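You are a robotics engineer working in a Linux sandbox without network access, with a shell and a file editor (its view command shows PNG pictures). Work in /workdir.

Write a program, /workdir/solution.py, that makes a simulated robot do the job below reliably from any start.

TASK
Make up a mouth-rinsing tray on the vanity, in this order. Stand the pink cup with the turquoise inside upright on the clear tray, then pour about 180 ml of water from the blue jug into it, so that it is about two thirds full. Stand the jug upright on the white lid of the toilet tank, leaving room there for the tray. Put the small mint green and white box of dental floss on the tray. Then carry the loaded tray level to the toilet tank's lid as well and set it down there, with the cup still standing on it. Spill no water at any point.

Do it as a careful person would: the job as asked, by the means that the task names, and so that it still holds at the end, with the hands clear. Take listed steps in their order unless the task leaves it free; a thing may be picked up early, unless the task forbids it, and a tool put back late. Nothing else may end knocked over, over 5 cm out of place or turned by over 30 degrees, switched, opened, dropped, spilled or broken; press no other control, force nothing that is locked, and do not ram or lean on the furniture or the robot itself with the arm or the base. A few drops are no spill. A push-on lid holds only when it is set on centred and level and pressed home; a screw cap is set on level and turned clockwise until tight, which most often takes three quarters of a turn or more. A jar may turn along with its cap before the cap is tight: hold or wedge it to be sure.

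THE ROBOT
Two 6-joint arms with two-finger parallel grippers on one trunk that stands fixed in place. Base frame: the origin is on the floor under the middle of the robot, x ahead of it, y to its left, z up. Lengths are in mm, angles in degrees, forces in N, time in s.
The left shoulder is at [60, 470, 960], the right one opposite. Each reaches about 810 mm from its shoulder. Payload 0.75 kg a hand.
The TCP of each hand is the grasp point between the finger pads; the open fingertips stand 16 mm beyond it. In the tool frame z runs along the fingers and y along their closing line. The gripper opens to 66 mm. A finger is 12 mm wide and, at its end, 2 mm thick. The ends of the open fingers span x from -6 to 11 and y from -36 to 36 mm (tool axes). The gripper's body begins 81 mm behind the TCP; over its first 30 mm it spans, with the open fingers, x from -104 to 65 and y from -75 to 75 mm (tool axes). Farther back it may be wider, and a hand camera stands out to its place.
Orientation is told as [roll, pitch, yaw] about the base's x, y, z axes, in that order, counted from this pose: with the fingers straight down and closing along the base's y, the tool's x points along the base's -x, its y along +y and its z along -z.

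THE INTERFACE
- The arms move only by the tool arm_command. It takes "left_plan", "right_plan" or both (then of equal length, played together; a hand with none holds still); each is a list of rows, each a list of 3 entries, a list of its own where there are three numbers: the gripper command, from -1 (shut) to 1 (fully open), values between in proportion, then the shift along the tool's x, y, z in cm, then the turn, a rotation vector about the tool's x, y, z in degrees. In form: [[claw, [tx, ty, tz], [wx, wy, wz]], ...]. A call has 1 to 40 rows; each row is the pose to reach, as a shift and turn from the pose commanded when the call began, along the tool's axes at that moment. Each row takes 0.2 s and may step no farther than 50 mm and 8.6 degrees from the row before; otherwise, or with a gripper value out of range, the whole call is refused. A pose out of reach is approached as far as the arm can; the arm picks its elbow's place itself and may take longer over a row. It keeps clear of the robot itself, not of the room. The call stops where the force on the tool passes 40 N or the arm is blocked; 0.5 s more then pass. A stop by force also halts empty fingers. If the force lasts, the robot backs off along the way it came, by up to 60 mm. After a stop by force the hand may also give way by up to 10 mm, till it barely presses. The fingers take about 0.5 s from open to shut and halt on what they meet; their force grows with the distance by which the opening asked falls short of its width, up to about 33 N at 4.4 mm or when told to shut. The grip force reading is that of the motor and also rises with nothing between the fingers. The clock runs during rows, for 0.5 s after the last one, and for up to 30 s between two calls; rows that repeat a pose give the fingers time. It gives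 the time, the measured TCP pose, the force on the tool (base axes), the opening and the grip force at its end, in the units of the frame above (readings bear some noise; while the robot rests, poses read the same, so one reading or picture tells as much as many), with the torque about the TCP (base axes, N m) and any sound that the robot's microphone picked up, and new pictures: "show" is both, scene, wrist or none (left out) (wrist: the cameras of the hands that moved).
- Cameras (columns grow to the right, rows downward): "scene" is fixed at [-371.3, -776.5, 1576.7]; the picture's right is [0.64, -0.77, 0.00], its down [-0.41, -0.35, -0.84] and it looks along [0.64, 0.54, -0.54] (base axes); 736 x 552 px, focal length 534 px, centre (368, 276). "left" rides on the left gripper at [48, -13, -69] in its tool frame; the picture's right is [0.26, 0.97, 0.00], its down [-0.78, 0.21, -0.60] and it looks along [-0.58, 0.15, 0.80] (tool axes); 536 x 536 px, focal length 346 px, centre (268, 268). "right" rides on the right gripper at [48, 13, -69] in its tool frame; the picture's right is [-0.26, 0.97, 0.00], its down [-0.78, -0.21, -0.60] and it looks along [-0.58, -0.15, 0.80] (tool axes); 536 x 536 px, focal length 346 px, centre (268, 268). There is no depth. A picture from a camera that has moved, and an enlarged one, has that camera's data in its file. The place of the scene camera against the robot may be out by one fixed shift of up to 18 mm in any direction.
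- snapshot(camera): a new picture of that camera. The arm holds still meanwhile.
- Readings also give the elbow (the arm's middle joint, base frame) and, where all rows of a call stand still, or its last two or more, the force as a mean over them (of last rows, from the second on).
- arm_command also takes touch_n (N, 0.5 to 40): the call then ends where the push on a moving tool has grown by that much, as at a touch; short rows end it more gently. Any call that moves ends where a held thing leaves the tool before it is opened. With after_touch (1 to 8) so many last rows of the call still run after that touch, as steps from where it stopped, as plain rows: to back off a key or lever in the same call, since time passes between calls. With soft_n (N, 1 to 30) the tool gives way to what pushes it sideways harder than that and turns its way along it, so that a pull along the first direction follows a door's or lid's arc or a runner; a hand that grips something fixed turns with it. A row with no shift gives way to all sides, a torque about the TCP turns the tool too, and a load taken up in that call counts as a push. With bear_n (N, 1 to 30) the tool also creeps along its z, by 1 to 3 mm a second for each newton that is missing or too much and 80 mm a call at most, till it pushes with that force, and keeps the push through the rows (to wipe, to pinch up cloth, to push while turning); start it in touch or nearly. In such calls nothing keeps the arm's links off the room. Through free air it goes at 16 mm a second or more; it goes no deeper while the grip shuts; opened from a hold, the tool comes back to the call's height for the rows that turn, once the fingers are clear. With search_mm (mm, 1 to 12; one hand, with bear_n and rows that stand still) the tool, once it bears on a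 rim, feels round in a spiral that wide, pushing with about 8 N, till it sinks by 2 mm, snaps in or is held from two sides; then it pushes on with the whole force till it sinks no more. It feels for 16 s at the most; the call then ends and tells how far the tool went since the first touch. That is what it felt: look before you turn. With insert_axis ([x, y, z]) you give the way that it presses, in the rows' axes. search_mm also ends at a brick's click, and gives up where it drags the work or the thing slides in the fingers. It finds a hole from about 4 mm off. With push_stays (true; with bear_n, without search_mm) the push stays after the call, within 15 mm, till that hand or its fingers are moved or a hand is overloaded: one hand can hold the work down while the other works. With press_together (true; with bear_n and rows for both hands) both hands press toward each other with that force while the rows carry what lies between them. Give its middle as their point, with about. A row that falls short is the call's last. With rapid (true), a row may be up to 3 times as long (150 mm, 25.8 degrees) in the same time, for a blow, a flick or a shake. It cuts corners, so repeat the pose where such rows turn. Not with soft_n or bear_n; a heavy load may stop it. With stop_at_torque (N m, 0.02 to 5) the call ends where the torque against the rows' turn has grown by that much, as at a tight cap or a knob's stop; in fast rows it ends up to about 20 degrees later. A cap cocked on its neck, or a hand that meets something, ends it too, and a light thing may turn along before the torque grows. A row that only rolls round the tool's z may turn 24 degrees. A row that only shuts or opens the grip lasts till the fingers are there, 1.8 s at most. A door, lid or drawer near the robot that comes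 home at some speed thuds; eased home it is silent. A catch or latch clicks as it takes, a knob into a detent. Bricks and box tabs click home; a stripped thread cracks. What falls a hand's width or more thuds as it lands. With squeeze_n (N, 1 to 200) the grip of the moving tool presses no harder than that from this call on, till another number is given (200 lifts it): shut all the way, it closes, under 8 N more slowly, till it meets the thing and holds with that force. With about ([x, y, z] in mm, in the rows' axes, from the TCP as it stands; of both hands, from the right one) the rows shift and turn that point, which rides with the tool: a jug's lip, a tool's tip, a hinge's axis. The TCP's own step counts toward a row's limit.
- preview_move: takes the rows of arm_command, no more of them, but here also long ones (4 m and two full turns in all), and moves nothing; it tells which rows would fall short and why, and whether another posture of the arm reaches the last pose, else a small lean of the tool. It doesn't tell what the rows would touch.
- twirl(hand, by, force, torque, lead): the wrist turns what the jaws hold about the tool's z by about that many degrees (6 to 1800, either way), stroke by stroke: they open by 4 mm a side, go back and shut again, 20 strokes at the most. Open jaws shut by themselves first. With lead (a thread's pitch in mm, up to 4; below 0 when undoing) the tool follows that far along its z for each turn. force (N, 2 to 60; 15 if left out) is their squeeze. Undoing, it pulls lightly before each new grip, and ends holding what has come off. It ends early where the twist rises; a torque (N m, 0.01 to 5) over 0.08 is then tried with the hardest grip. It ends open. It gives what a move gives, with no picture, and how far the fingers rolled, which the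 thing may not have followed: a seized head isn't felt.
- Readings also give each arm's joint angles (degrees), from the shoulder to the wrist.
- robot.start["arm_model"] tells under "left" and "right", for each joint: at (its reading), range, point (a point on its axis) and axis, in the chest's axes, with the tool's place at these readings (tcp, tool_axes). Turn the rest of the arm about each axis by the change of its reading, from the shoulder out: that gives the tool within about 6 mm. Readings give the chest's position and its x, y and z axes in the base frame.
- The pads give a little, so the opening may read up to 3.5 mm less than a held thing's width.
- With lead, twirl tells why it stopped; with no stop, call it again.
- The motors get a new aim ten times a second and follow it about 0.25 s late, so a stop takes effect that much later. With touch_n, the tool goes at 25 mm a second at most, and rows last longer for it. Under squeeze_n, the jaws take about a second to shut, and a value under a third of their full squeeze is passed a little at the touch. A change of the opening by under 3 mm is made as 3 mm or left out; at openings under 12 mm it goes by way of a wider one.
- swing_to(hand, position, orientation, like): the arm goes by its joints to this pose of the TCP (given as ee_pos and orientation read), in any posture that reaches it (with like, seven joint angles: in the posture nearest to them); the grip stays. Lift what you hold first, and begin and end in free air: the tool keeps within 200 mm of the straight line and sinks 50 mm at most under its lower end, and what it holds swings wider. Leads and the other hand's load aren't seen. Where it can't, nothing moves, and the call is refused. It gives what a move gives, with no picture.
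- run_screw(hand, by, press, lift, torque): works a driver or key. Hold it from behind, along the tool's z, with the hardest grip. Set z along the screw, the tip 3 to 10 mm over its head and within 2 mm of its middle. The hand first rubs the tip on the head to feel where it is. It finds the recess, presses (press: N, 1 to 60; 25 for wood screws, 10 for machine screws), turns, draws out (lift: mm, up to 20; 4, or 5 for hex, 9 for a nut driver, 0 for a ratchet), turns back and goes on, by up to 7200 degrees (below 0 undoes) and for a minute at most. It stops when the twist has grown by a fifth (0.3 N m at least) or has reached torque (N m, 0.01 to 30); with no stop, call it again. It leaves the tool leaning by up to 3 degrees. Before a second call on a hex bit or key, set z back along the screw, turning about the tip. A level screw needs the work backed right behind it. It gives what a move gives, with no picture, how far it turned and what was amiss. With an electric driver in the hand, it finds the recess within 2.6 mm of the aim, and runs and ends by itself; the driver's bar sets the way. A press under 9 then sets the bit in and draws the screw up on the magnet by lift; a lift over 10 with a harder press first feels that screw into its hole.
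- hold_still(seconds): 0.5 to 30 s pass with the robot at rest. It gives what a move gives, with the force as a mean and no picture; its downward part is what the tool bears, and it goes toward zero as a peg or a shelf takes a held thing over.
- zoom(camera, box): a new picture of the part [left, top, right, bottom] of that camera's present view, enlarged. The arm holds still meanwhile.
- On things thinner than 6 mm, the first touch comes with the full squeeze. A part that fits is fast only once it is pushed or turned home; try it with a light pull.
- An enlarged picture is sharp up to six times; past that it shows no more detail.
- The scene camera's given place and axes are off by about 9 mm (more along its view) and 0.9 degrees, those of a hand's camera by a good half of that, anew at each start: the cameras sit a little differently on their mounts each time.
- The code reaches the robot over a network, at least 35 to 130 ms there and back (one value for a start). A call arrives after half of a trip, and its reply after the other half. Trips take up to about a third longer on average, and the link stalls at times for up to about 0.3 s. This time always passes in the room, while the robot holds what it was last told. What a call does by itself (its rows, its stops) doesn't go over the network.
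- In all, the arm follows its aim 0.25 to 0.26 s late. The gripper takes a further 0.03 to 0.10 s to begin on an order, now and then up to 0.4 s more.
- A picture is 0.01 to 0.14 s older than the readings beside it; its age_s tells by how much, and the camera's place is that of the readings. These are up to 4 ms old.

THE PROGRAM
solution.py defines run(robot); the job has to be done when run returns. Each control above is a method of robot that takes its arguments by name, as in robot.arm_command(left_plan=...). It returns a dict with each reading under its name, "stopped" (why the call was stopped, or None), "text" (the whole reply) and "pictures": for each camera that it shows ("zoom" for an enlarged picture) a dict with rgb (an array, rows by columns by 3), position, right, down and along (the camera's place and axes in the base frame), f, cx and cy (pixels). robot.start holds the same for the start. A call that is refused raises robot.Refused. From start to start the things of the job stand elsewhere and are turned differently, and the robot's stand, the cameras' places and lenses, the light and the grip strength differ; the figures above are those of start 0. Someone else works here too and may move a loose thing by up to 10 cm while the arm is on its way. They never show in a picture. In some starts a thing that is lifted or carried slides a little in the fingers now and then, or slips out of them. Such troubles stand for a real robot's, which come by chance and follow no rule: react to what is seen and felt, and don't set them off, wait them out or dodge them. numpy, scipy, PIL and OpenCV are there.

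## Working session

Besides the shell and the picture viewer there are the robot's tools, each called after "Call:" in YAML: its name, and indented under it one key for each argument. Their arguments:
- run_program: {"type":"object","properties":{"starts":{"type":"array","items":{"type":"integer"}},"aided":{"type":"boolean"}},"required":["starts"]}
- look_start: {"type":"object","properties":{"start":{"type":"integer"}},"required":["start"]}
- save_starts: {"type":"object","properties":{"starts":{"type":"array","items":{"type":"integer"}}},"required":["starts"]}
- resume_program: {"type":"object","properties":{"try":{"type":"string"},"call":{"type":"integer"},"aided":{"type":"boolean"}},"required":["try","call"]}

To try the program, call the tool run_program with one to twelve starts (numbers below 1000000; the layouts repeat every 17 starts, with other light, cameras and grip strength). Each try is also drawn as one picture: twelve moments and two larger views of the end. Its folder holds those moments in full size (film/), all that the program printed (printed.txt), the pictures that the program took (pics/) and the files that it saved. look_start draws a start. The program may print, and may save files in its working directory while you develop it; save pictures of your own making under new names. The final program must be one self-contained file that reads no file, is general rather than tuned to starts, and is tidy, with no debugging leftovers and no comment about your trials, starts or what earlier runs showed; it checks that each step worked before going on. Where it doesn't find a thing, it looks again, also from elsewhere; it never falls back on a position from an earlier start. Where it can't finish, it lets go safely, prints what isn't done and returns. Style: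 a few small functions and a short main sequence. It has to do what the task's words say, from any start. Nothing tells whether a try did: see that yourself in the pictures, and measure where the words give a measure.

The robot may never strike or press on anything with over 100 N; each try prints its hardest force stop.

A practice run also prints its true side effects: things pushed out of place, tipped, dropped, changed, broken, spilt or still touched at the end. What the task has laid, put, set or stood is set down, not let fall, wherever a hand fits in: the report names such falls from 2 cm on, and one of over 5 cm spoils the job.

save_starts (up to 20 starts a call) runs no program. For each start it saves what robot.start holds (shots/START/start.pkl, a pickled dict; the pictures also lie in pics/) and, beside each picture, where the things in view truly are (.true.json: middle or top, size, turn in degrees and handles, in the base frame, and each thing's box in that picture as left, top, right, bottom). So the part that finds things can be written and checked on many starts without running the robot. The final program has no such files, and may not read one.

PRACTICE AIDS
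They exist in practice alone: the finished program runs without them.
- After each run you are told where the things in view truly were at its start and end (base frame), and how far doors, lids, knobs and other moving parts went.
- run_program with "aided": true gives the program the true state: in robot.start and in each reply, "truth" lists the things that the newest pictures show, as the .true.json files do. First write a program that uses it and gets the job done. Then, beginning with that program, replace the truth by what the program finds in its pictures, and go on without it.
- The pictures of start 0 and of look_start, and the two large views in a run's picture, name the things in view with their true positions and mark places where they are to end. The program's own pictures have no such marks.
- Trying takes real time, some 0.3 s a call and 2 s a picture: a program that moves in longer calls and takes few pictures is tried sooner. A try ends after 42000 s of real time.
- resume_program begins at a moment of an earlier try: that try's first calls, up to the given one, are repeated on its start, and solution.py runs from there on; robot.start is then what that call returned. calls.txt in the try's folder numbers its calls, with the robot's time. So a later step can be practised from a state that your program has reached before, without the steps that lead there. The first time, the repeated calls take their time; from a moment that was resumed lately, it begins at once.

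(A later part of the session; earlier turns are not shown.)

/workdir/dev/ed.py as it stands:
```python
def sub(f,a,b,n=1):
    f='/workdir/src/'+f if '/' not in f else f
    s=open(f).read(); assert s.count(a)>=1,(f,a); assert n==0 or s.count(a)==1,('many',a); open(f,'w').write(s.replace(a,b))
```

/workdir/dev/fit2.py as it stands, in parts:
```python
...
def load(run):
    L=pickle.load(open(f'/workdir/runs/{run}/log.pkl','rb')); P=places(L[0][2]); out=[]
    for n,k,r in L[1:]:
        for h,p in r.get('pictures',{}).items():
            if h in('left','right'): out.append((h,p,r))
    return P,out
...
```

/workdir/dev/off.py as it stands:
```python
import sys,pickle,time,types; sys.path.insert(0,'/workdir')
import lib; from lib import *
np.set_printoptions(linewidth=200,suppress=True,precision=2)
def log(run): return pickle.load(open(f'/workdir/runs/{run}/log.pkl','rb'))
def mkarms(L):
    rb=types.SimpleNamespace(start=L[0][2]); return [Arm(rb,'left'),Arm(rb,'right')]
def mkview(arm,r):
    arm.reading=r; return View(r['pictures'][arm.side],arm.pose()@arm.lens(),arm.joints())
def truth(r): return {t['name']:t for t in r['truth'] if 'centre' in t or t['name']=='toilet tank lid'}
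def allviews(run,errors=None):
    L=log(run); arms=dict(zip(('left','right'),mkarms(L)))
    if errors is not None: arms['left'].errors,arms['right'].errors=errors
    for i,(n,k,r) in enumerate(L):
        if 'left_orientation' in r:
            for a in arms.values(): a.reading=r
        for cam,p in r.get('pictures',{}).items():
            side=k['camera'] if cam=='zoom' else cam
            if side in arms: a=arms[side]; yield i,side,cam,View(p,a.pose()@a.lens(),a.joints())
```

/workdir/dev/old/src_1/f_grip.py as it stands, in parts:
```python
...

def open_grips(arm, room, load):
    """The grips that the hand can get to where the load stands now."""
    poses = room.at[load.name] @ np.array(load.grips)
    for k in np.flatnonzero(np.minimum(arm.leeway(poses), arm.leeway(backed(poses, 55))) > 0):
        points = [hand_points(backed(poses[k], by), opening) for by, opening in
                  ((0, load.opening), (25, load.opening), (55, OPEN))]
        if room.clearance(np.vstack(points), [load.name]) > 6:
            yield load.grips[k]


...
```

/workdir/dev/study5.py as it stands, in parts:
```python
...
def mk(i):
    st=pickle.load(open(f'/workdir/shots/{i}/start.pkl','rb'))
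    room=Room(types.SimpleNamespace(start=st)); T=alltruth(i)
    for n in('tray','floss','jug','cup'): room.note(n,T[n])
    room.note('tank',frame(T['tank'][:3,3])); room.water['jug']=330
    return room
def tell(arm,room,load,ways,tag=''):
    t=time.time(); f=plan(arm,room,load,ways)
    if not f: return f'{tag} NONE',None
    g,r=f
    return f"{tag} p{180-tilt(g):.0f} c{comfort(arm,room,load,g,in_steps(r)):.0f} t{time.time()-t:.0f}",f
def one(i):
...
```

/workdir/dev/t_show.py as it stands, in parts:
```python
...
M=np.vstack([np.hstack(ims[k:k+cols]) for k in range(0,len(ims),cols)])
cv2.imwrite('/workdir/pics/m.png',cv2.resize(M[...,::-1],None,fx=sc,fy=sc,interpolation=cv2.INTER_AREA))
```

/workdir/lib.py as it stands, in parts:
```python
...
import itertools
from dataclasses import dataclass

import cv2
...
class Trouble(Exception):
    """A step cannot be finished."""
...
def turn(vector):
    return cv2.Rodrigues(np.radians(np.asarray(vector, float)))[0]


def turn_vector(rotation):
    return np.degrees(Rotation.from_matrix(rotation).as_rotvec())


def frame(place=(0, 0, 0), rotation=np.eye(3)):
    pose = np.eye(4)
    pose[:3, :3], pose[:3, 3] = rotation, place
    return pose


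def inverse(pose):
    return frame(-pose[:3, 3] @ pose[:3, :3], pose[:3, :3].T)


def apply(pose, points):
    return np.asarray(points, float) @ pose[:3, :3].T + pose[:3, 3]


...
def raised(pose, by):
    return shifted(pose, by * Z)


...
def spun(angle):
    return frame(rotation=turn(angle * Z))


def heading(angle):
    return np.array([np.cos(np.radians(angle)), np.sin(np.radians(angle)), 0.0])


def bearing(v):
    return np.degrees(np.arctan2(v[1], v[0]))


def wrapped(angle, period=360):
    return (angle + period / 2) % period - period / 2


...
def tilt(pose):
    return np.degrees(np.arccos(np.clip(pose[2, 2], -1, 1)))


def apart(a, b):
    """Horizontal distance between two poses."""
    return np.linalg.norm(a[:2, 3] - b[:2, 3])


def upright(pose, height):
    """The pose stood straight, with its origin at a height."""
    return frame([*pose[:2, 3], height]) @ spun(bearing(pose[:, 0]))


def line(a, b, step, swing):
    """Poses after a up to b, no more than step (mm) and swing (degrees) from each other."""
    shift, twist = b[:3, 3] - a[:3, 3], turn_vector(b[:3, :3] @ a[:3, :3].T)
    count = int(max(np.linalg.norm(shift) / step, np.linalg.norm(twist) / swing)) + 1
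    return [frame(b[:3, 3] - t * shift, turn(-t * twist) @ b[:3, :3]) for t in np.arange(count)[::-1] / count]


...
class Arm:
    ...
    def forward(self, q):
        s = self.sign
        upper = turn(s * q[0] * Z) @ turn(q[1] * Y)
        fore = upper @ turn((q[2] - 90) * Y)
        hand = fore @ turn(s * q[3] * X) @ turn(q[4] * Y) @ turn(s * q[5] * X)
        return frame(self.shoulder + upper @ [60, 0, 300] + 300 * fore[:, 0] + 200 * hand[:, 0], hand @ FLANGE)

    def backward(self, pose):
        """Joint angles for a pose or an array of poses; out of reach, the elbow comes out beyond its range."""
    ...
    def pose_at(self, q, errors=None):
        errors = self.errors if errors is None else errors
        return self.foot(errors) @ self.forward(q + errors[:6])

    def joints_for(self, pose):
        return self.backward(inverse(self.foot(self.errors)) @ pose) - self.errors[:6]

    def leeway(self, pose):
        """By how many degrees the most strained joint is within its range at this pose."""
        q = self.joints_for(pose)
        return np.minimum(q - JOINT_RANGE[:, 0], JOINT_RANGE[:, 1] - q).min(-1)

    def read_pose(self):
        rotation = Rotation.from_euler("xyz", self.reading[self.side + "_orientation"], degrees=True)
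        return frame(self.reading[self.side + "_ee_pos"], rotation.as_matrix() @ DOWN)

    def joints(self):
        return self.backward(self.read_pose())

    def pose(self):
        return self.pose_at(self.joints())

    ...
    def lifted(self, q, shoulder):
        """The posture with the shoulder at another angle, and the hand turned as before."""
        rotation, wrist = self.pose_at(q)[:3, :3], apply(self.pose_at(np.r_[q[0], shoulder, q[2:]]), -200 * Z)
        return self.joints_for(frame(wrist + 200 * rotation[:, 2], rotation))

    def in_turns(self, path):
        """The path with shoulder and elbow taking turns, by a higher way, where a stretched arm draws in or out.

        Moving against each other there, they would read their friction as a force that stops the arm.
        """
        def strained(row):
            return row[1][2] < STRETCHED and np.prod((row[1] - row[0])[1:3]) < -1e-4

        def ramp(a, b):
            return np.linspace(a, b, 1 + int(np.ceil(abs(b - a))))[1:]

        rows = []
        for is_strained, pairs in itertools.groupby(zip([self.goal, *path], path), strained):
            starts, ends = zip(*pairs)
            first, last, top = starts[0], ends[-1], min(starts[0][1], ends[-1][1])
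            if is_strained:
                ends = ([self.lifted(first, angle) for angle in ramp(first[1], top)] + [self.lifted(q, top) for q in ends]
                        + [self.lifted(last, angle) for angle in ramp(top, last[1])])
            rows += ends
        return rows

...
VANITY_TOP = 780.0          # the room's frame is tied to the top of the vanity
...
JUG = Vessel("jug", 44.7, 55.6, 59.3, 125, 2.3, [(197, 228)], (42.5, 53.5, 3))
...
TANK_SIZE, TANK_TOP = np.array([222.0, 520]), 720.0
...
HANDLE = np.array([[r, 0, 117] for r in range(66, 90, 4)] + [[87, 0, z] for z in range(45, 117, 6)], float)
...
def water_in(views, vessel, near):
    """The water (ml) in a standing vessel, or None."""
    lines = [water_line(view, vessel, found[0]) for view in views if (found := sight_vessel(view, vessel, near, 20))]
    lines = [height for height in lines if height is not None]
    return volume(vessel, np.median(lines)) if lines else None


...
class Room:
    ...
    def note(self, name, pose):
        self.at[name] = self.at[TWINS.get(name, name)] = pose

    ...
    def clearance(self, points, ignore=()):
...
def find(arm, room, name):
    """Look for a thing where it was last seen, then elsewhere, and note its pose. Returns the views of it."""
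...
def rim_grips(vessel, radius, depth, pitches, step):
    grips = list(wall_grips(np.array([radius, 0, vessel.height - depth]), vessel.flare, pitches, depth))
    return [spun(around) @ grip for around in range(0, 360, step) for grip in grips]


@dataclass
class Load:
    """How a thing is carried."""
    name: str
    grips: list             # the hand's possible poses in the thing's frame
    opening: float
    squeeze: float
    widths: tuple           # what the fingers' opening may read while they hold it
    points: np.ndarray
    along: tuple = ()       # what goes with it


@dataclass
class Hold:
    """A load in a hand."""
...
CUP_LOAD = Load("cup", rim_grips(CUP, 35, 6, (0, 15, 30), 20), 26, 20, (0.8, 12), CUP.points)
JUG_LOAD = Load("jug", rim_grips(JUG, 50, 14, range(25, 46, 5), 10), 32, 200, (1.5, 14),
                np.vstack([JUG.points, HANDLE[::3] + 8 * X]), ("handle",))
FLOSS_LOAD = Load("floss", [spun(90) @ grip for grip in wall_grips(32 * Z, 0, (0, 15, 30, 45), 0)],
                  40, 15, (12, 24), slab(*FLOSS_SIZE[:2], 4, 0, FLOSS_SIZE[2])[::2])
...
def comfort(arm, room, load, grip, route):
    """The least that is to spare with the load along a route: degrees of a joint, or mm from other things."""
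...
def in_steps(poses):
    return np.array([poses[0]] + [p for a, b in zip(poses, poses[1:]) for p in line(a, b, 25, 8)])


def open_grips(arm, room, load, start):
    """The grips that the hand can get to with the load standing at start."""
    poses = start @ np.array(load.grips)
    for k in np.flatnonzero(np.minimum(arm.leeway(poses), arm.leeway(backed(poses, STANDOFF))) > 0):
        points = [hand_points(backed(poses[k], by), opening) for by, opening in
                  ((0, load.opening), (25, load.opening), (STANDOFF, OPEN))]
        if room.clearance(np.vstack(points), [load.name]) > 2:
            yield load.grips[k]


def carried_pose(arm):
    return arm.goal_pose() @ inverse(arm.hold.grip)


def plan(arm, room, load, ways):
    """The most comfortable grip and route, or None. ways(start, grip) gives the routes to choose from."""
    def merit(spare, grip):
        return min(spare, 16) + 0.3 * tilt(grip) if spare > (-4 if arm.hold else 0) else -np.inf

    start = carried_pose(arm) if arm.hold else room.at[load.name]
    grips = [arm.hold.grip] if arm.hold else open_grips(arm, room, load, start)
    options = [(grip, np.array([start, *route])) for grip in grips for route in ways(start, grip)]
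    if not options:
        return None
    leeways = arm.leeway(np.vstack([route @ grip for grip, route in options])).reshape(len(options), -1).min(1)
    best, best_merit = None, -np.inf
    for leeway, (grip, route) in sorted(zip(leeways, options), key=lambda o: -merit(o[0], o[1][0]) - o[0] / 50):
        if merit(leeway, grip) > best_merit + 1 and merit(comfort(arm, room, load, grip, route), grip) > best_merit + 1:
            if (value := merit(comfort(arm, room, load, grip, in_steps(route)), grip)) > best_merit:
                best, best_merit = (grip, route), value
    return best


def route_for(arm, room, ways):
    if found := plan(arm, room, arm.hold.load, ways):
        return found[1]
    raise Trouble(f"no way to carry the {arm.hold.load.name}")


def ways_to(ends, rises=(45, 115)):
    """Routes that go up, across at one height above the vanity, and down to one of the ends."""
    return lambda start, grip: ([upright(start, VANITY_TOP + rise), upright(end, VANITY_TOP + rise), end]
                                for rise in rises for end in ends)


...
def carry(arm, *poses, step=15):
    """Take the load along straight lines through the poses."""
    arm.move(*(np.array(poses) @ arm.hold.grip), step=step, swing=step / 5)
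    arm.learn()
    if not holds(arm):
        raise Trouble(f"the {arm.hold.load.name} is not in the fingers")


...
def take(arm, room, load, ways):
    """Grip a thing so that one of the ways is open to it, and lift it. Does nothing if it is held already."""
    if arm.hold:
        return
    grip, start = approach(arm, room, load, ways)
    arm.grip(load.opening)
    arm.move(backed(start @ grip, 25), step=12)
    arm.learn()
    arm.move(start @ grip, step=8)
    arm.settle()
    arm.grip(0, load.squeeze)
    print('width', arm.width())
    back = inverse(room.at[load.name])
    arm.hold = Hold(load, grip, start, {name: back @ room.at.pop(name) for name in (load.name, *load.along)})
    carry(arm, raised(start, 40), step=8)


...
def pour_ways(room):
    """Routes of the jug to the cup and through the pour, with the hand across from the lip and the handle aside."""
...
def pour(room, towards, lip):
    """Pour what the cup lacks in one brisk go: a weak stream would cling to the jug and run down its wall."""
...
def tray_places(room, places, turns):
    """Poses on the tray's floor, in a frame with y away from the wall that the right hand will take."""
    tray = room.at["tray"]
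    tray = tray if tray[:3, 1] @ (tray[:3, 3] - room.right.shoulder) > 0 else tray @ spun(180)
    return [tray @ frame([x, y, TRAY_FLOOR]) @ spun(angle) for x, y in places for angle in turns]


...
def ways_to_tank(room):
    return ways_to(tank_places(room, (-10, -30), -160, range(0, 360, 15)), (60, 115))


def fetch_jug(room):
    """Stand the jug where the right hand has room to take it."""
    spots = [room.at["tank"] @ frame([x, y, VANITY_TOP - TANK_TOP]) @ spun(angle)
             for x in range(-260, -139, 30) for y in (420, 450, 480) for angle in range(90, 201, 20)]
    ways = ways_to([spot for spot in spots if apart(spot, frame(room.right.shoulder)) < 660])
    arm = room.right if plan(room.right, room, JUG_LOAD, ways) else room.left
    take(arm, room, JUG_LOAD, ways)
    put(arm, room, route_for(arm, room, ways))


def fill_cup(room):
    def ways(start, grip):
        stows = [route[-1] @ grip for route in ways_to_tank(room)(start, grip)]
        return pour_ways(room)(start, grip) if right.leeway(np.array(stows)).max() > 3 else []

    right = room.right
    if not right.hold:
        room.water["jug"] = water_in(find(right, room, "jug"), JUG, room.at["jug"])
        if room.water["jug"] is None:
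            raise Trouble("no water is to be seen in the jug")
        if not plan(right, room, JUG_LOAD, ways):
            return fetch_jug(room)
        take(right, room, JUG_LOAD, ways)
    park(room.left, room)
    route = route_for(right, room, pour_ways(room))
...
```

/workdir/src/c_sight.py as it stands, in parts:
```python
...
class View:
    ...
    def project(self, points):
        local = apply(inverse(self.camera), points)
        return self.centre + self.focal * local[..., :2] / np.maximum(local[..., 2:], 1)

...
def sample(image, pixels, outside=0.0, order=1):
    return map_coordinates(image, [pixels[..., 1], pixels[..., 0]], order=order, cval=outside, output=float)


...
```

```bash
cd /workdir/dev && cat > t_tau.py <<'P'
from off import *
def jac(a,q):
    P0=a.forward(q); J=[]
    for d in np.eye(6):
        P=a.forward(q+.01*d); J.append(np.r_[(P[:3,3]-P0[:3,3])/1000,np.radians(turn_vector(P[:3,:3]@P0[:3,:3].T))]/np.radians(.01))
    return np.array(J)
def grav(a,q):
    s=np.radians(q[1]); f=np.radians(q[1]+q[2]-90); e=300*np.sin(s)+60*np.cos(s); w=e+300*np.cos(f)
    P=a.forward(q); u=heading(a.sign*q[0]); h=P[:3,2]@u; hx=P[:3,0]@u
    return 9.81e-3*(0.79*(206*np.sin(s)+21*np.cos(s))+0.32*(e+105*np.cos(f))+0.41*(e+251*np.cos(f))+0.115*(w+47*h)+0.6*(w+115*h)),w
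if __name__=='__main__':
  np.set_printoptions(precision=1)
  for spec in sys.argv[1:]:
    run,side,a0,a1=spec.split(':'); a0,a1=int(a0),int(a1)
    L=log(run); a=mkarms(L)[side=='right']; aim=a.read_pose(); print(run)
    for i in range(1,min(a1+1,len(L))):
        n,k,r=L[i]
        if n!='arm_command' or side+'_plan' not in k: continue
        a.reading=r; c,t,w=k[side+'_plan'][-1]; cmd=aim@frame(np.array(t)*10,turn(w))
        aim=a.read_pose() if r['stopped'] else cmd
        if i>=a0:
            q=a.joints(); tau=jac(a,q)@np.r_[r[side+'_ft_force'],r[side+'_torque']]; g,w=grav(a,q)
            print(i,'q',q[[1,2,4]],'lag',(q-a.backward(cmd))[[1,2,4]],'tau',tau[[1,2,4]],'G %.2f sum %.1f wrist %.0f'%(g,g+tau[1],w),'|F| %.0f'%np.linalg.norm(r[side+'_ft_force']),'STOP'*bool(r['stopped']))
P
python3 t_tau.py 018_start15:left:93:98 018_start12:right:93:97 018_start13:right:94:99 018_start7:right:93:98 018_start20:right:96:112 018_start22:right:92:104 016_start2:right:92:104
```

```text
018_start15
93 q [43.  59.2 46.3] lag [-0.2 -0.2  0.8] tau [1.2 5.7 4.4] G 8.48 sum 9.7 wrist 542 |F| 25 
94 q [47.5 54.7 46.1] lag [-0.3 -0.5  0.7] tau [-2.4 -0.5  0.7] G 8.75 sum 6.4 wrist 555 |F| 6 
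95 q [47.6 55.  45.6] lag [-0.3 -0.3  0.2] tau [-4.2 -3.4 -1.1] G 8.75 sum 4.6 wrist 555 |F| 9 
96 q [47.1 50.6 51.8] lag [3.3 0.2 0.3] tau [8.9 5.3 1. ] G 8.76 sum 17.6 wrist 558 |F| 14 
97 q [47.  50.2 54.9] lag [  2.2  -0.  -13.9] tau [3.7 5.4 3.6] G 8.73 sum 12.4 wrist 558 |F| 17 STOP
98 q [47.  51.  54.5] lag [4.6 1.7 1.8] tau [3.6 5.3 3.2] G 8.72 sum 12.3 wrist 557 |F| 19 STOP
018_start12
93 q [47.2 55.8 37.1] lag [-0.3 -0.5  0.8] tau [-2.3 -0.5  0.5] G 8.81 sum 6.5 wrist 553 |F| 6 
94 q [52.9 48.4 38.3] lag [-0.4 -0.4  0.7] tau [-3.3 -1.7 -0.2] G 9.13 sum 5.8 wrist 570 |F| 5 
95 q [52.9 48.9 37.4] lag [-0.4  0.  -0.2] tau [-3.9 -3.  -1. ] G 9.13 sum 5.2 wrist 569 |F| 8 
96 q [53.  44.2 44.4] lag [ 4.  -0.1  0.9] tau [8.7 3.9 0.1] G 9.15 sum 17.9 wrist 573 |F| 16 
97 q [52.9 43.2 46.4] lag [ 45.4 -68.8  28.8] tau [-1.2 -1.8 -1. ] G 9.15 sum 8.0 wrist 574 |F| 8 STOP
018_start13
94 q [40.9 65.8 38.4] lag [-0.6  0.7  0.1] tau [-0.2  3.6  2.9] G 8.33 sum 8.2 wrist 529 |F| 18 
95 q [45.9 60.1 38.6] lag [-0.5  0.4  0.3] tau [0.8 5.1 3.7] G 8.65 sum 9.4 wrist 546 |F| 24 
96 q [46.  60.1 38.6] lag [-0.4 -0.4  0.4] tau [-2.7 -1.3 -0.1] G 8.66 sum 6.0 wrist 546 |F| 5 
97 q [46.  60.3 38.1] lag [-0.3 -0.2  0. ] tau [-4.3 -3.  -0.7] G 8.66 sum 4.4 wrist 546 |F| 8 
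98 q [45.9 56.6 44.2] lag [4.2 0.1 0.5] tau [ 9.2  3.5 -0.5] G 8.68 sum 17.8 wrist 550 |F| 19 
99 q [45.9 57.1 44.6] lag [ 29.9 -38.9  19.1] tau [4.8 7.2 4.2] G 8.66 sum 13.5 wrist 549 |F| 23 STOP
018_start7
93 q [40.6 66.8 36.9] lag [-0.3  0.2  0.5] tau [1.5 5.7 3.8] G 8.30 sum 9.8 wrist 527 |F| 22 
94 q [45.1 61.9 36.4] lag [-0.4  0.4  0.4] tau [1.4 5.8 3.9] G 8.59 sum 10.0 wrist 542 |F| 25 
95 q [45.2 61.8 36.4] lag [-0.3  0.2  0.4] tau [0.6 4.6 3.2] G 8.60 sum 9.2 wrist 542 |F| 22 
96 q [43.3 58.5 41.9] lag [2.5 0.4 0.3] tau [7.3 5.4 1.7] G 8.56 sum 15.8 wrist 543 |F| 12 
97 q [39.  64.1 49.1] lag [0.1 0.4 0.2] tau [3.4 7.3 4.4] G 8.18 sum 11.5 wrist 528 |F| 26 
018_start20
96 q [36.8 69.  47.8] lag [-0.4  0.4  0.3] tau [1.5 6.1 4.3] G 7.96 sum 9.4 wrist 516 |F| 23 
97 q [40.7 65.8 47.2] lag [-0.2 -0.   0.8] tau [1.7 6.3 4.5] G 8.21 sum 9.9 wrist 529 |F| 24 
98 q [40.9 65.5 47.2] lag [ 0.  -0.3  0.8] tau [2.  6.2 4.3] G 8.23 sum 10.3 wrist 530 |F| 22 
99 q [39.9 62.  53. ] lag [3.4 0.  0.6] tau [8.3 5.4 1.2] G 8.21 sum 16.5 wrist 532 |F| 14 
100 q [  7.7 108.1  34.7] lag [ 2.  -0.1  0.3] tau [ 2.7 -3.7 -2.9] G 5.25 sum 7.9 wrist 370 |F| 21 
103 q [  7.5 108.5  34.6] lag [ 0.9  0.3 -0.1] tau [ 0.6 -3.  -1.7] G 5.23 sum 5.8 wrist 368 |F| 12 
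105 q [11.8 98.3 53.5] lag [-0.6  1.2 -0.3] tau [2.9 7.  3.3] G 5.66 sum 8.5 wrist 402 |F| 19 
107 q [18.4 90.6 66. ] lag [-0.2  0.6 -0.1] tau [2.  6.3 3.4] G 6.18 sum 8.2 wrist 435 |F| 20 
109 q [21.8 89.  73.4] lag [-0.5  1.  -0.5] tau [2.2 5.7 2.8] G 6.37 sum 8.6 wrist 448 |F| 19 
111 q [22.1 88.7 73.9] lag [ 0.   0.2 -0. ] tau [0.7 1.8 1.1] G 6.39 sum 7.1 wrist 449 |F| 5 
018_start22
92 q [35.9 70.2 46. ] lag [-0.3  0.1  0.7] tau [0.6 5.  3.8] G 7.91 sum 8.5 wrist 513 |F| 20 
93 q [39.7 67.6 44.4] lag [-0.4  0.3  0.4] tau [1.1 5.3 3.9] G 8.16 sum 9.2 wrist 524 |F| 21 
94 q [39.9 67.4 44.5] lag [-0.2  0.1  0.4] tau [0.9 5.1 3.5] G 8.17 sum 9.1 wrist 525 |F| 21 
95 q [38.9 64.  50.3] lag [3.2 0.5 0.2] tau [8.5 4.8 0.6] G 8.15 sum 16.7 wrist 527 |F| 15 
96 q [25.1 82.5 46.4] lag [ 2.6  0.2 -0.4] tau [ 4.2 -1.9 -3. ] G 7.01 sum 11.2 wrist 468 |F| 20 
99 q [24.9 82.7 47. ] lag [ 2.2  0.2 -0.1] tau [ 3.2 -1.4 -2.3] G 6.98 sum 10.2 wrist 467 |F| 15 
101 q [21.6 83.9 49.8] lag [-0.   0.4  0.3] tau [1.8 5.5 3. ] G 6.74 sum 8.5 wrist 455 |F| 18 
103 q [23.9 82.5 56.5] lag [-0.   0.3  0.3] tau [1.6 5.2 2.8] G 6.87 sum 8.5 wrist 464 |F| 18 
016_start2
92 q [36.4 67.7 52.1] lag [-0.1  0.5  0.4] tau [1.9 6.3 4.5] G 7.92 sum 9.9 wrist 517 |F| 22 
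93 q [40.3 65.  50.8] lag [ 0.2 -0.1  0.9] tau [2.2 6.5 4.6] G 8.17 sum 10.3 wrist 529 |F| 23 
94 q [40.1 65.6 49.7] lag [ 2.5 -0.6  0.3] tau [-1.  -6.3 -4.4] G 8.16 sum 7.2 wrist 528 |F| 27 
95 q [39.9 65.7 50.1] lag [ 2.4 -0.5  0.1] tau [-0.1 -5.6 -4.6] G 8.15 sum 8.1 wrist 527 |F| 25 
96 q [39.8 65.7 50.5] lag [ 2.3 -0.5  0.5] tau [-1.5 -3.6 -2.4] G 8.14 sum 6.6 wrist 527 |F| 12 
97 q [38.7 62.4 56.2] lag [ 3.2  0.8 -0.1] tau [8.1 5.7 1.5] G 8.11 sum 16.2 wrist 529 |F| 14 
98 q [  6.  109.1  42.6] lag [ 2.6 -0.4  0.6] tau [ 2.4 -3.6 -2.7] G 5.02 sum 7.4 wrist 363 |F| 20 
101 q [  5.7 109.9  42.1] lag [ 2.5 -0.5  0.8] tau [ 2.1 -4.  -2.7] G 4.98 sum 7.1 wrist 360 |F| 20 
103 q [15.9 96.4 69.4] lag [0.3 0.8 0.1] tau [2.2 6.4 3.2] G 5.82 sum 8.0 wrist 418 |F| 19 
```

```bash
cd /workdir; python3 -c "
import json
for t in json.load(open('shots/13/pics/000_scene.true.json')) if True else []: print(t)
" 2>/dev/null || (ls shots/13 shots/13/pics)
```

```text
time_s
things
```

```bash
cd /workdir/dev && cat > t_map.py <<'P'
from off import *
run=sys.argv[1]; L=pickle.load(open(f'/workdir/runs/{run}/log.pkl','rb'))
import glob
ck=sorted(glob.glob(f"state/ck_{run.split('start')[1]}_*.pkl"),key=lambda f:float(f.split('_')[-1][:-4]))
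room=pickle.load(open(ck[3],'rb')); print(ck[3],room.at['tank'][:3,3],bearing(room.at['tank'][:,0]))
T=room.at['tank']; ims=[]
for i,side,cam,v in allviews(run,(room.left.errors,room.right.errors)):
    if str(i) not in sys.argv[2].split(','): continue
    xs=np.arange(-500,60,1.); ys=np.arange(760,300,-1.)
    P=apply(T,np.stack([*np.meshgrid(xs,ys),np.full((len(ys),len(xs)),60.)],-1))
    im=np.stack([sample(v.rgb[...,c],v.project(P)) for c in range(3)],-1).clip(0,255).astype(np.uint8).copy()
    for x in range(-500,60,50): cv2.line(im,(x+500,0),(x+500,460),(255,0,0),1); cv2.putText(im,str(x),(x+502,12),0,.4,(255,255,0),1)
    for y in range(350,760,50): cv2.line(im,(0,760-y),(560,760-y),(255,0,0),1); cv2.putText(im,str(y),(2,758-y),0,.4,(255,255,0),1)
    ims.append(im)
cv2.imwrite('/workdir/pics/m.png',np.vstack([np.hstack(ims[:2]),np.hstack(ims[2:4])])[...,::-1])
P
grep -n snapshot ../runs/018_start15/calls.txt | head -40 | awk '{printf "%s ",$1}'; echo; head -34 ../runs/018_start15/notes.txt; python3 t_map.py 018_start15 46,48,84,86
```

```text
1:1 2:2 5:5 7:7 9:9 11:11 13:13 15:15 19:19 21:21 23:23 26:26 28:28 30:30 33:33 36:36 38:38 40:40 43:43 46:46 48:48 50:50 57:57 60:60 76:76 79:79 82:82 84:84 87:87 91:91 
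[0 0s] note tank [ 690. -480.  720.] 0 err [-36. -37.   0.] yaw 0 tilt None
[0 0s] STEP get_bearings real 0s
[2 0s] note cup [371.3 117.7 780. ] 0 err [ 12.3 -24.3   0. ] yaw 86 tilt 0
[2 0s] note jug [580.1  78.5 780. ] 0 err [11.6 11.6  0. ] yaw 94 tilt 0
[30 82s] misfit 1.9036708960655901
[30 82s] note cup [364.1 140.7 780. ] 0 err [ 5.1 -1.3  0. ] yaw 86 tilt 0
[30 82s] note jug [574.4  64.9 780. ] -94 err [ 6. -2.  0.] yaw 0 tilt 0
[30 82s] note floss [298.4 310.1 780. ] 25 err [ 5.4 -0.9  0. ] yaw -2 tilt 0
[30 82s] STEP look_around real 130s
[38 115s] tank score 0.6267451
[38 115s] note tank [ 724.5 -451.9  720. ] 1 err [-1.5 -8.9  0. ] yaw 1 tilt None
[43 133s] tray score 0.42057648
[43 133s] tray score 0.38239068
[43 133s] note tray [384.6  28.8 780. ] 0 err [ 4.6 -1.2  0. ] yaw 0 tilt 0
[48 152s] note floss [298.8 310.5 780. ] 26 err [ 5.8 -0.5  0. ] yaw -1 tilt 0
[48 152s] STEP stand_cup real 220s
[50 158s] approach cup 6.960963026248521 [0.8 0.7 0. ]
[54 166s] width 3.0
[60 185s] tray score 0.41467634
[60 185s] tray score 0.42509654
[60 185s] note tray [384.6  28.4 780. ] 0 err [ 4.6 -1.6  0. ] yaw 0 tilt 0
[66 204s] lower -6 [-0.6 -0.5  0.7]
[67 205s] lower -2 [-0.  -0.9  1.2]
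[68 206s] lower 2 [ 0.2 -0.7  1.3]
[69 207s] lower 6 [ 1.4 -1.5  4.9]
[70 209s] lower 10 [ 2.1 -2.2  8.7]
[79 231s] note cup [419.6  33.2 780. ] 20 err [ 5.6 -0.8 -4. ] yaw -90 tilt 0
[79 231s] STEP fill_cup real 364s
[87 266s] note jug [573.4  65.  780. ] -94 err [ 4.9 -1.9  0. ] yaw 0 tilt 0
[87 266s] level jug 59.0 0.15 0.012
[87 266s] level jug 59.5 0.15 0.025
[87 266s] level jug 58.5 0.15 0.009
[91 282s] approach jug 35.32865620299896 [-0.7 -0.1  0. ]
[95 291s] width 5.6
state/ck_15_151.5.pkl [ 724.51 -451.89  720.  ] 1.0Traceback (most recent call last):
  File "/workdir/dev/t_map.py", line 15, in <module>
    cv2.imwrite('/workdir/pics/m.png',np.vstack([np.hstack(ims[:2]),np.hstack(ims[2:4])])[...,::-1])
                                      ~~~~~~~~~^^^^^^^^^^^^^^^^^^^^^^^^^^^^^^^^^^^^^^^^^^
    return _nx.concatenate(arrs, 0, dtype=dtype, casting=casting)
           ~~~~~~~~~~~~~~~^^^^^^^^^^^^^^^^^^^^^^^^^^^^^^^^^^^^^^^
ValueError: all the input array dimensions except for the concatenation axis must match exactly, but along dimension 1, the array at index 0 has size 1120 and the array at index 1 has size 560
```

```bash
cd /workdir/dev && python3 t_map.py 018_start15 40,43,84,87
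```

```text
state/ck_15_151.5.pkl [ 724.51 -451.89  720.  ] 1.0
```

View /workdir/pics/m.png

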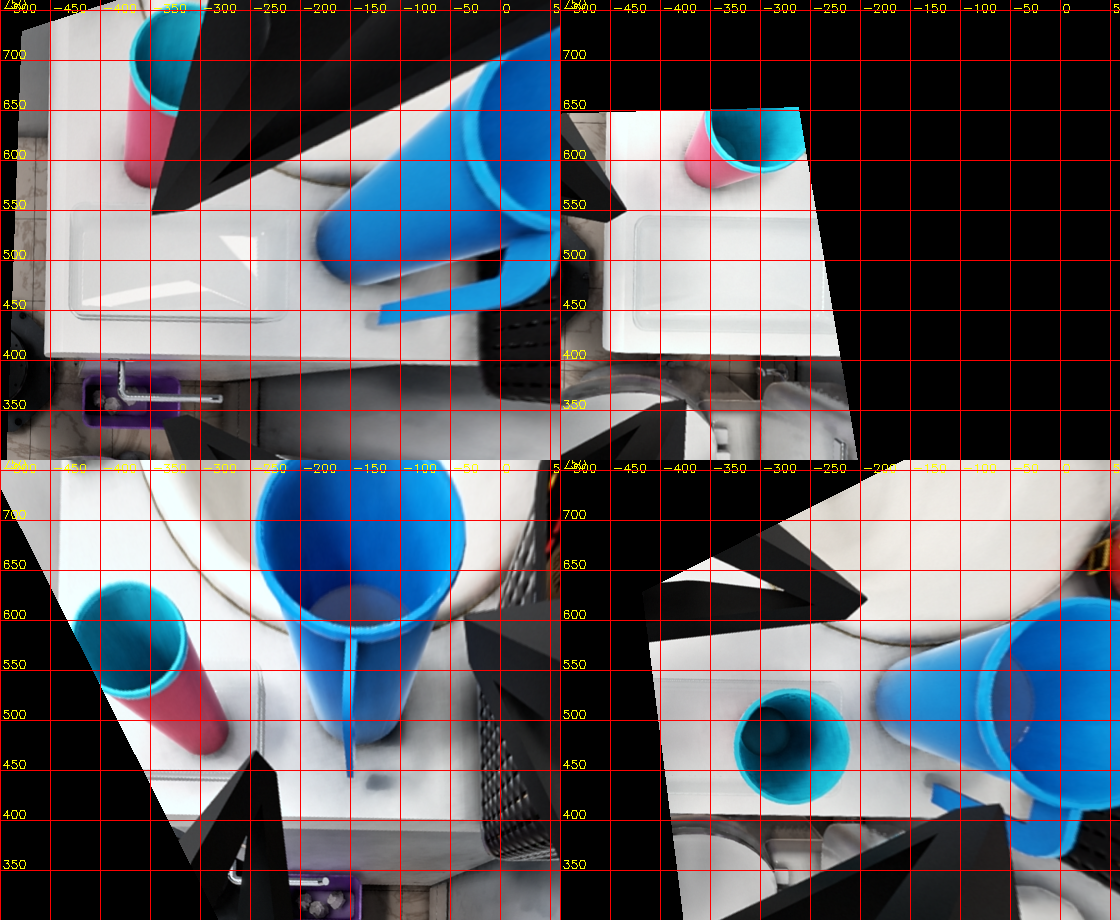

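```bash
cd /workdir && cp -r src dev/old/src_ctx3 && cat dev/ed.py && python3 - <<'P'
import sys; sys.path.insert(0,'dev')
from ed import sub
sub('b_arm','''    def lifted(self, q, shoulder):
        """The posture with the shoulder at another angle, and the hand turned as before."""
        rotation, wrist = self.pose_at(q)[:3, :3], apply(self.pose_at(np.r_[q[0], shoulder, q[2:]]), -200 * Z)
        return self.joints_for(frame(wrist + 200 * rotation[:, 2], rotation))
''','''    def bent(self, q, shoulder=0.0, elbow=0.0, swing=0.0):
        """The pose that a posture comes to as shoulder and elbow bend, while the hand only swings about the upright."""
        rotation = turn(swing * Z) @ self.pose_at(q)[:3, :3]
        wrist = apply(self.pose_at(q + [0, shoulder, elbow, 0, 0, 0]), -200 * Z)
        return frame(wrist + 200 * rotation[:, 2], rotation)
''') if False else None
P
```

```text
def sub(f,a,b,n=1):
    f='/workdir/src/'+f if '/' not in f else f
    s=open(f).read(); assert s.count(a)>=1,(f,a); assert n==0 or s.count(a)==1,('many',a); open(f,'w').write(s.replace(a,b))
```

```bash
cd /workdir && python3 - <<'P'
import sys; sys.path.insert(0,'dev')
from ed import sub
sub('b_arm.py','''    def lifted(self, q, shoulder):
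        """The posture with the shoulder at another angle, and the hand turned as before."""
        rotation, wrist = self.pose_at(q)[:3, :3], apply(self.pose_at(np.r_[q[0], shoulder, q[2:]]), -200 * Z)
        return self.joints_for(frame(wrist + 200 * rotation[:, 2], rotation))
''','''    def bent(self, q, shoulder, elbow=0.0, swing=0.0):
        """The pose that a posture comes to as shoulder and elbow bend, while the hand only swings about the upright."""
        rotation = turn(swing * Z) @ self.pose_at(q)[:3, :3]
        wrist = apply(self.pose_at(q + [0, shoulder, elbow, 0, 0, 0]), -200 * Z)
        return frame(wrist + 200 * rotation[:, 2], rotation)
''')
sub('b_arm.py','''[1:3]) < -1e-4
''','''[1:3]) < -2e-3

        def lifted(q, shoulder):
            return self.joints_for(self.bent(q, shoulder - q[1]))
''')
sub('b_arm.py','''                ends = ([self.lifted(first, angle) for angle in ramp(first[1], top)] + [self.lifted(q, top) for q in ends]
                        + [self.lifted(last, angle) for angle in ramp(top, last[1])])''','''                ends = ([lifted(first, angle) for angle in ramp(first[1], top)] + [lifted(q, top) for q in ends]
                        + [lifted(last, angle) for angle in ramp(top, last[1])])''')
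sub('f_grip.py','''@dataclass
class Load:''','''def plain_lift(arm, pose, grip, count):
    return [raised(pose, 40)]


def elbow_lift(arm, pose, grip, count=1):
    """Lift by the elbow: with the full jug far out, the shoulder has only the strength to hold it."""
    return [arm.bent(arm.joints_for(pose @ grip), -0.5, -5) @ inverse(grip)]


def hoist(arm, pose, grip, count):
    """Lift by the elbow, swing the load in round the wrist so that the shoulder can rise, and swing it back."""
    q = arm.joints_for(pose @ grip)
    swing = wrapped(arm.sign * q[0] - bearing(pose[:3, 3] - apply(pose @ grip, -200 * Z))) - 120
    stops = [(-0.5, -5, 0), (-0.5, -5, swing), (-7, -5, swing), (min(26 - q[1], -12), -5, 0)]
    return [arm.bent(q, *row) @ inverse(grip) for a, b in zip(stops, stops[1:]) for row in np.linspace(a, b, count)]


@dataclass
class Load:''')
sub('f_grip.py','''    along: tuple = ()       # what goes with it
''','''    along: tuple = ()       # what goes with it
    lift: callable = plain_lift     # gives its poses on the way up, count of them to each stretch
''')
sub('f_grip.py','''rim_grips(JUG, 50, 14, range(25, 46, 5), 10), 32, 200, (1.5, 14),
                np.vstack([JUG.points, HANDLE[::3] + 8 * X]), ("handle",))
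''','''rim_grips(JUG, 50, 14, (25, 30), 10), 32, 200, (1.5, 14),
                np.vstack([JUG.points, HANDLE[::3] + 8 * X]), ("handle",), hoist)
FAR_JUG_LOAD = replace(JUG_LOAD, grips=rim_grips(JUG, 50, 14, (25, 30, 35), 10), lift=elbow_lift)
''')
sub('a_geometry.py','import dataclass\n','import dataclass, replace\n')
sub('f_grip.py','''def open_grips(arm, room, load, start):
    """The grips that the hand can get to with the load standing at start."""
    poses = start @ np.array(load.grips)
''','''def open_grips(arm, room, load):
    """The grips that the hand can get to on the standing load, each with the route of its lift."""
    start = room.at[load.name]
    poses = start @ np.array(load.grips)
''')
sub('f_grip.py','''            yield load.grips[k]
''','''            yield load.grips[k], [start, *load.lift(arm, start, load.grips[k], 5)]
''')
sub('f_grip.py','''    start = carried_pose(arm) if arm.hold else room.at[load.name]
    grips = [arm.hold.grip] if arm.hold else open_grips(arm, room, load, start)
    options = [(grip, np.array([start, *route])) for grip in grips for route in ways(start, grip)]
''','''    starts = [(arm.hold.grip, [carried_pose(arm)])] if arm.hold else open_grips(arm, room, load)
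    options = [(grip, np.array([*lift, *route])) for grip, lift in starts for route in ways(lift[-1], grip)]
''')
sub('f_grip.py','''    carry(arm, raised(start, 40), step=8)
''','''    first, *rest = load.lift(arm, start, grip, 30)
    carry(arm, first, step=8)
    if rest:
        carry(arm, *rest)
''')
sub('h_job.py','''def fetch_jug(room):
    """Stand the jug where the right hand has room to take it."""
    spots = [room.at["tank"] @ frame([x, y, VANITY_TOP - TANK_TOP]) @ spun(angle)
             for x in range(-260, -139, 30) for y in (420, 450, 480) for angle in range(90, 201, 20)]
    ways = ways_to([spot for spot in spots if apart(spot, frame(room.right.shoulder)) < 660])
    arm = room.right if plan(room.right, room, JUG_LOAD, ways) else room.left
    take(arm, room, JUG_LOAD, ways)
    put(arm, room, route_for(arm, room, ways))


def fill_cup(room):
    def ways(start, grip):
        stows = [route[-1] @ grip for route in ways_to_tank(room)(start, grip)]
        return pour_ways(room)(start, grip) if right.leeway(np.array(stows)).max() > 3 else []

    right = room.right
    if not right.hold:
        room.water["jug"] = water_in(find(right, room, "jug"), JUG, room.at["jug"])
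        if room.water["jug"] is None:
            raise Trouble("no water is to be seen in the jug")
        if not plan(right, room, JUG_LOAD, ways):
            return fetch_jug(room)
        take(right, room, JUG_LOAD, ways)
''','''def serving_ways(room):
    """The ways to pour, for those grips that can also stand the jug on the tank afterwards."""
    pours, stows = pour_ways(room), ways_to_tank(room)

    def ways(start, grip):
        ends = np.array([route[-1] for route in stows(start, grip)])
        return pours(start, grip) if room.right.leeway(ends @ grip).max() > 3 else []
    return ways


def ways_across(arm, end):
    """The route to a place, just over the vanity, for those grips with which the shoulder need not rise."""
    def ways(start, grip):
        over = elbow_lift(arm, end, grip)[0]
        return [[over, end]] if arm.joints_for(over @ grip)[1] > arm.joints_for(start @ grip)[1] - 1 else []
    return ways


def fetch_jug(room):
    """Stand the jug by the vanity's right edge, where the right hand can take it for the pour."""
    here, ways = room.at["jug"], serving_ways(room)
    for x, angle, arm in itertools.product(range(-230, -139, 15), (0, 20, -20, 40, -40), (room.left, room.right)):
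        spot = frame(apply(room.at["tank"], [x, 452, VANITY_TOP - TANK_TOP]), here[:3, :3]) @ spun(angle)
        if room.clearance(apply(spot, JUG_LOAD.points), ("jug", "handle", "tank")) > 12:
            room.note("jug", spot)
            is_handy = plan(room.right, room, JUG_LOAD, ways)
            room.note("jug", here)
            if is_handy and plan(arm, room, FAR_JUG_LOAD, ways_across(arm, spot)):
                take(arm, room, FAR_JUG_LOAD, ways_across(arm, spot))
                return put(arm, room, [carried_pose(arm), *elbow_lift(arm, spot, arm.hold.grip), spot])
    raise Trouble("no way to take the jug")


def fill_cup(room):
    right = room.right
    if not right.hold:
        room.water["jug"] = water_in(find(right, room, "jug"), JUG, room.at["jug"])
        if room.water["jug"] is None:
            raise Trouble("no water is to be seen in the jug")
        if not plan(right, room, JUG_LOAD, serving_ways(room)):
            return fetch_jug(room)
        take(right, room, JUG_LOAD, serving_ways(room))
''')
P
./build.sh; cat > dev/study7.py <<'P'
import sys; sys.path[:0]=['/workdir/dev']
from study5 import *
import lib
from t_tau import grav
def desc(arm,room,load,f):
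    g,r=f; Q=arm.joints_for(r@g)
    S=[grav(arm,q)[0]+4.4e-3*np.hypot(*(p[:2,3]-arm.shoulder[:2])) for q,p in zip(Q,r)]
    return f"{arm.side} p{180-tilt(g):.0f} at{bearing((r[0]@g)[:3,3]-r[0][:3,3]):.0f} c{comfort(arm,room,load,g,in_steps(r)):.0f} q{Q[0][1:3]} S "+' '.join(f'{s:.1f}' for s in (S[:2]+S[5:6]+S[15:] if len(S)>15 else S))
def one(i):
    room=mk(i); left,right=room.left,room.right; out=[str(i)]; t=time.time()
    s,f=tell(left,room,CUP_LOAD,ways_to(tray_places(room,[(35,7)],range(0,360,20))),'cup'); room.note('cup',f[1][-1])
    f=plan(right,room,JUG_LOAD,serving_ways(room))
    if not f:
        def take(arm,room,load,ways):
            f=plan(arm,room,load,ways); out.append('FETCH '+desc(arm,room,load,f)); arm.hold=Hold(load,f[0],0,{})
        def put(arm,room,route): arm.hold=None; room.note('jug',route[-1]); out.append(f"to {route[-1][:2,3]} hb {bearing(route[-1][:,0]):.0f}")
        lib.take,lib.put=take,put
        try: lib.fetch_jug(room)
        except Trouble as e: return ' | '.join(out+[str(e)])
        f=plan(right,room,JUG_LOAD,serving_ways(room))
    out.append(desc(right,room,JUG_LOAD,f))
    right.hold=Hold(JUG_LOAD,f[0],0,{}); right.goal=right.joints_for(f[1][18]@f[0]); del room.at['jug'],room.at['handle']
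    s,f=tell(right,room,JUG_LOAD,ways_to_tank(room),'stow'); out.append(s+(f" q{right.joints_for(f[1][-1]@f[0])[1:3]}" if f else ''))
    return ' | '.join(out)+f' t{time.time()-t:.0f}'
if __name__=='__main__':
    from multiprocessing import Pool
    for r in Pool(2).imap(one,range(17)): print(r)
P
cd dev; time python3 study7.py
```

```text
0 | right p30 at165 c15 q[42.45 62.5 ] S 11.2 11.3 10.2 9.9 9.9 9.8 9.9 9.3 9.0 9.1 9.2 | stow p30 c20 t0 q[39.77 79.94] t2
1 | right p25 at-81 c13 q[41.91 61.9 ] S 11.1 11.2 10.0 9.8 9.8 7.9 8.0 8.5 9.2 9.8 10.3 | stow p25 c20 t0 q[40.38 77.04] t2
2 | right p25 at153 c17 q[40.54 64.42] S 11.0 11.0 10.1 9.8 9.8 9.3 9.4 8.7 8.3 8.3 8.5 | stow p25 c15 t0 q[40.94 75.96] t3
3 | right p25 at-91 c14 q[42.05 61.64] S 11.1 11.2 10.0 9.7 9.8 7.1 7.1 7.5 8.3 9.0 9.5 | stow p25 c21 t0 q[40.37 77.06] t2
4 | right p30 at150 c10 q[45.41 56.99] S 11.5 11.5 10.5 9.8 9.8 10.0 10.1 9.9 9.9 10.1 10.4 | stow p30 c20 t0 q[38.73 81.93] t3
5 | right p25 at-81 c13 q[41.91 61.9 ] S 11.1 11.2 10.0 9.8 9.8 7.9 8.0 8.5 9.2 9.8 10.3 | stow p25 c20 t0 q[40.38 77.04] t2
6 | right p25 at-81 c13 q[41.91 61.9 ] S 11.1 11.2 10.0 9.8 9.8 7.9 8.0 8.5 9.2 9.8 10.3 | stow p25 c20 t0 q[40.38 77.04] t2
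7 | right p30 at-79 c3 q[48.85 50.5 ] S 11.8 11.8 10.4 9.7 9.6 9.4 9.4 9.5 9.9 10.3 10.6 | stow p30 c19 t0 q[41.72 76.19] t3
8 | right p25 at159 c15 q[36.21 72.27] S 10.5 10.6 9.7 9.6 9.6 9.1 9.2 9.0 9.1 9.4 9.7 | stow p25 c15 t0 q[40.96 75.93] t3
9 | right p25 at-81 c13 q[41.91 61.9 ] S 11.1 11.2 10.0 9.8 9.8 7.9 8.0 8.5 9.2 9.8 10.3 | stow p25 c20 t0 q[40.38 77.04] t2
10 | right p25 at153 c18 q[39.83 65.72] S 10.9 11.0 10.0 9.8 9.8 9.4 9.5 8.9 8.6 8.7 8.9 | stow p25 c15 t0 q[41.1  75.66] t2
11 | right p30 at-79 c3 q[48.85 50.5 ] S 11.8 11.8 10.4 9.7 9.6 9.4 9.4 9.5 9.9 10.3 10.6 | stow p30 c19 t0 q[41.72 76.19] t3
12 | FETCH left p35 at97 c8 q[47.57 54.74] S 11.6 11.7 11.3 11.2 | to [496.   9.] hb -160 | right p30 at154 c14 q[42.19 62.98] S 11.2 11.3 10.2 9.9 9.9 9.8 9.9 9.7 9.8 10.0 10.2 | stow p30 c5 t0 q[46.58 66.81] t4
13 | right p30 at-79 c2 q[49.02 50.18] S 11.8 11.8 10.5 9.7 9.6 8.7 8.7 9.1 9.7 10.2 10.6 | stow p30 c11 t0 q[48.36 63.35] t1
14 | FETCH left p25 at-177 c14 q[37.04 70.78] S 10.6 10.7 10.9 10.8 | to [491.   9.] hb 94 | right p25 at170 c13 q[42.79 60.29] S 11.2 11.2 10.3 9.7 9.7 10.3 10.3 10.1 10.1 10.3 10.5 | stow p25 c17 t0 q[40.15 77.46] t5
15 | FETCH left p35 at73 c14 q[39.42 69.94] S 11.0 11.1 11.4 11.4 | to [541.   9.] hb -94 | right p30 at160 c2 q[49.52 49.23] S 11.8 11.9 10.8 9.6 9.5 10.4 10.5 10.4 10.5 10.8 11.0 | stow p30 c5 t0 q[46.58 66.81] t3
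16 | right p30 at-79 c3 q[48.85 50.5 ] S 11.8 11.8 10.4 9.7 9.6 9.4 9.4 9.5 9.9 10.3 10.6 | stow p30 c19 t0 q[41.72 76.19] t3
real	0m24.490s
user	0m45.086s
sys	0m0.520s
```

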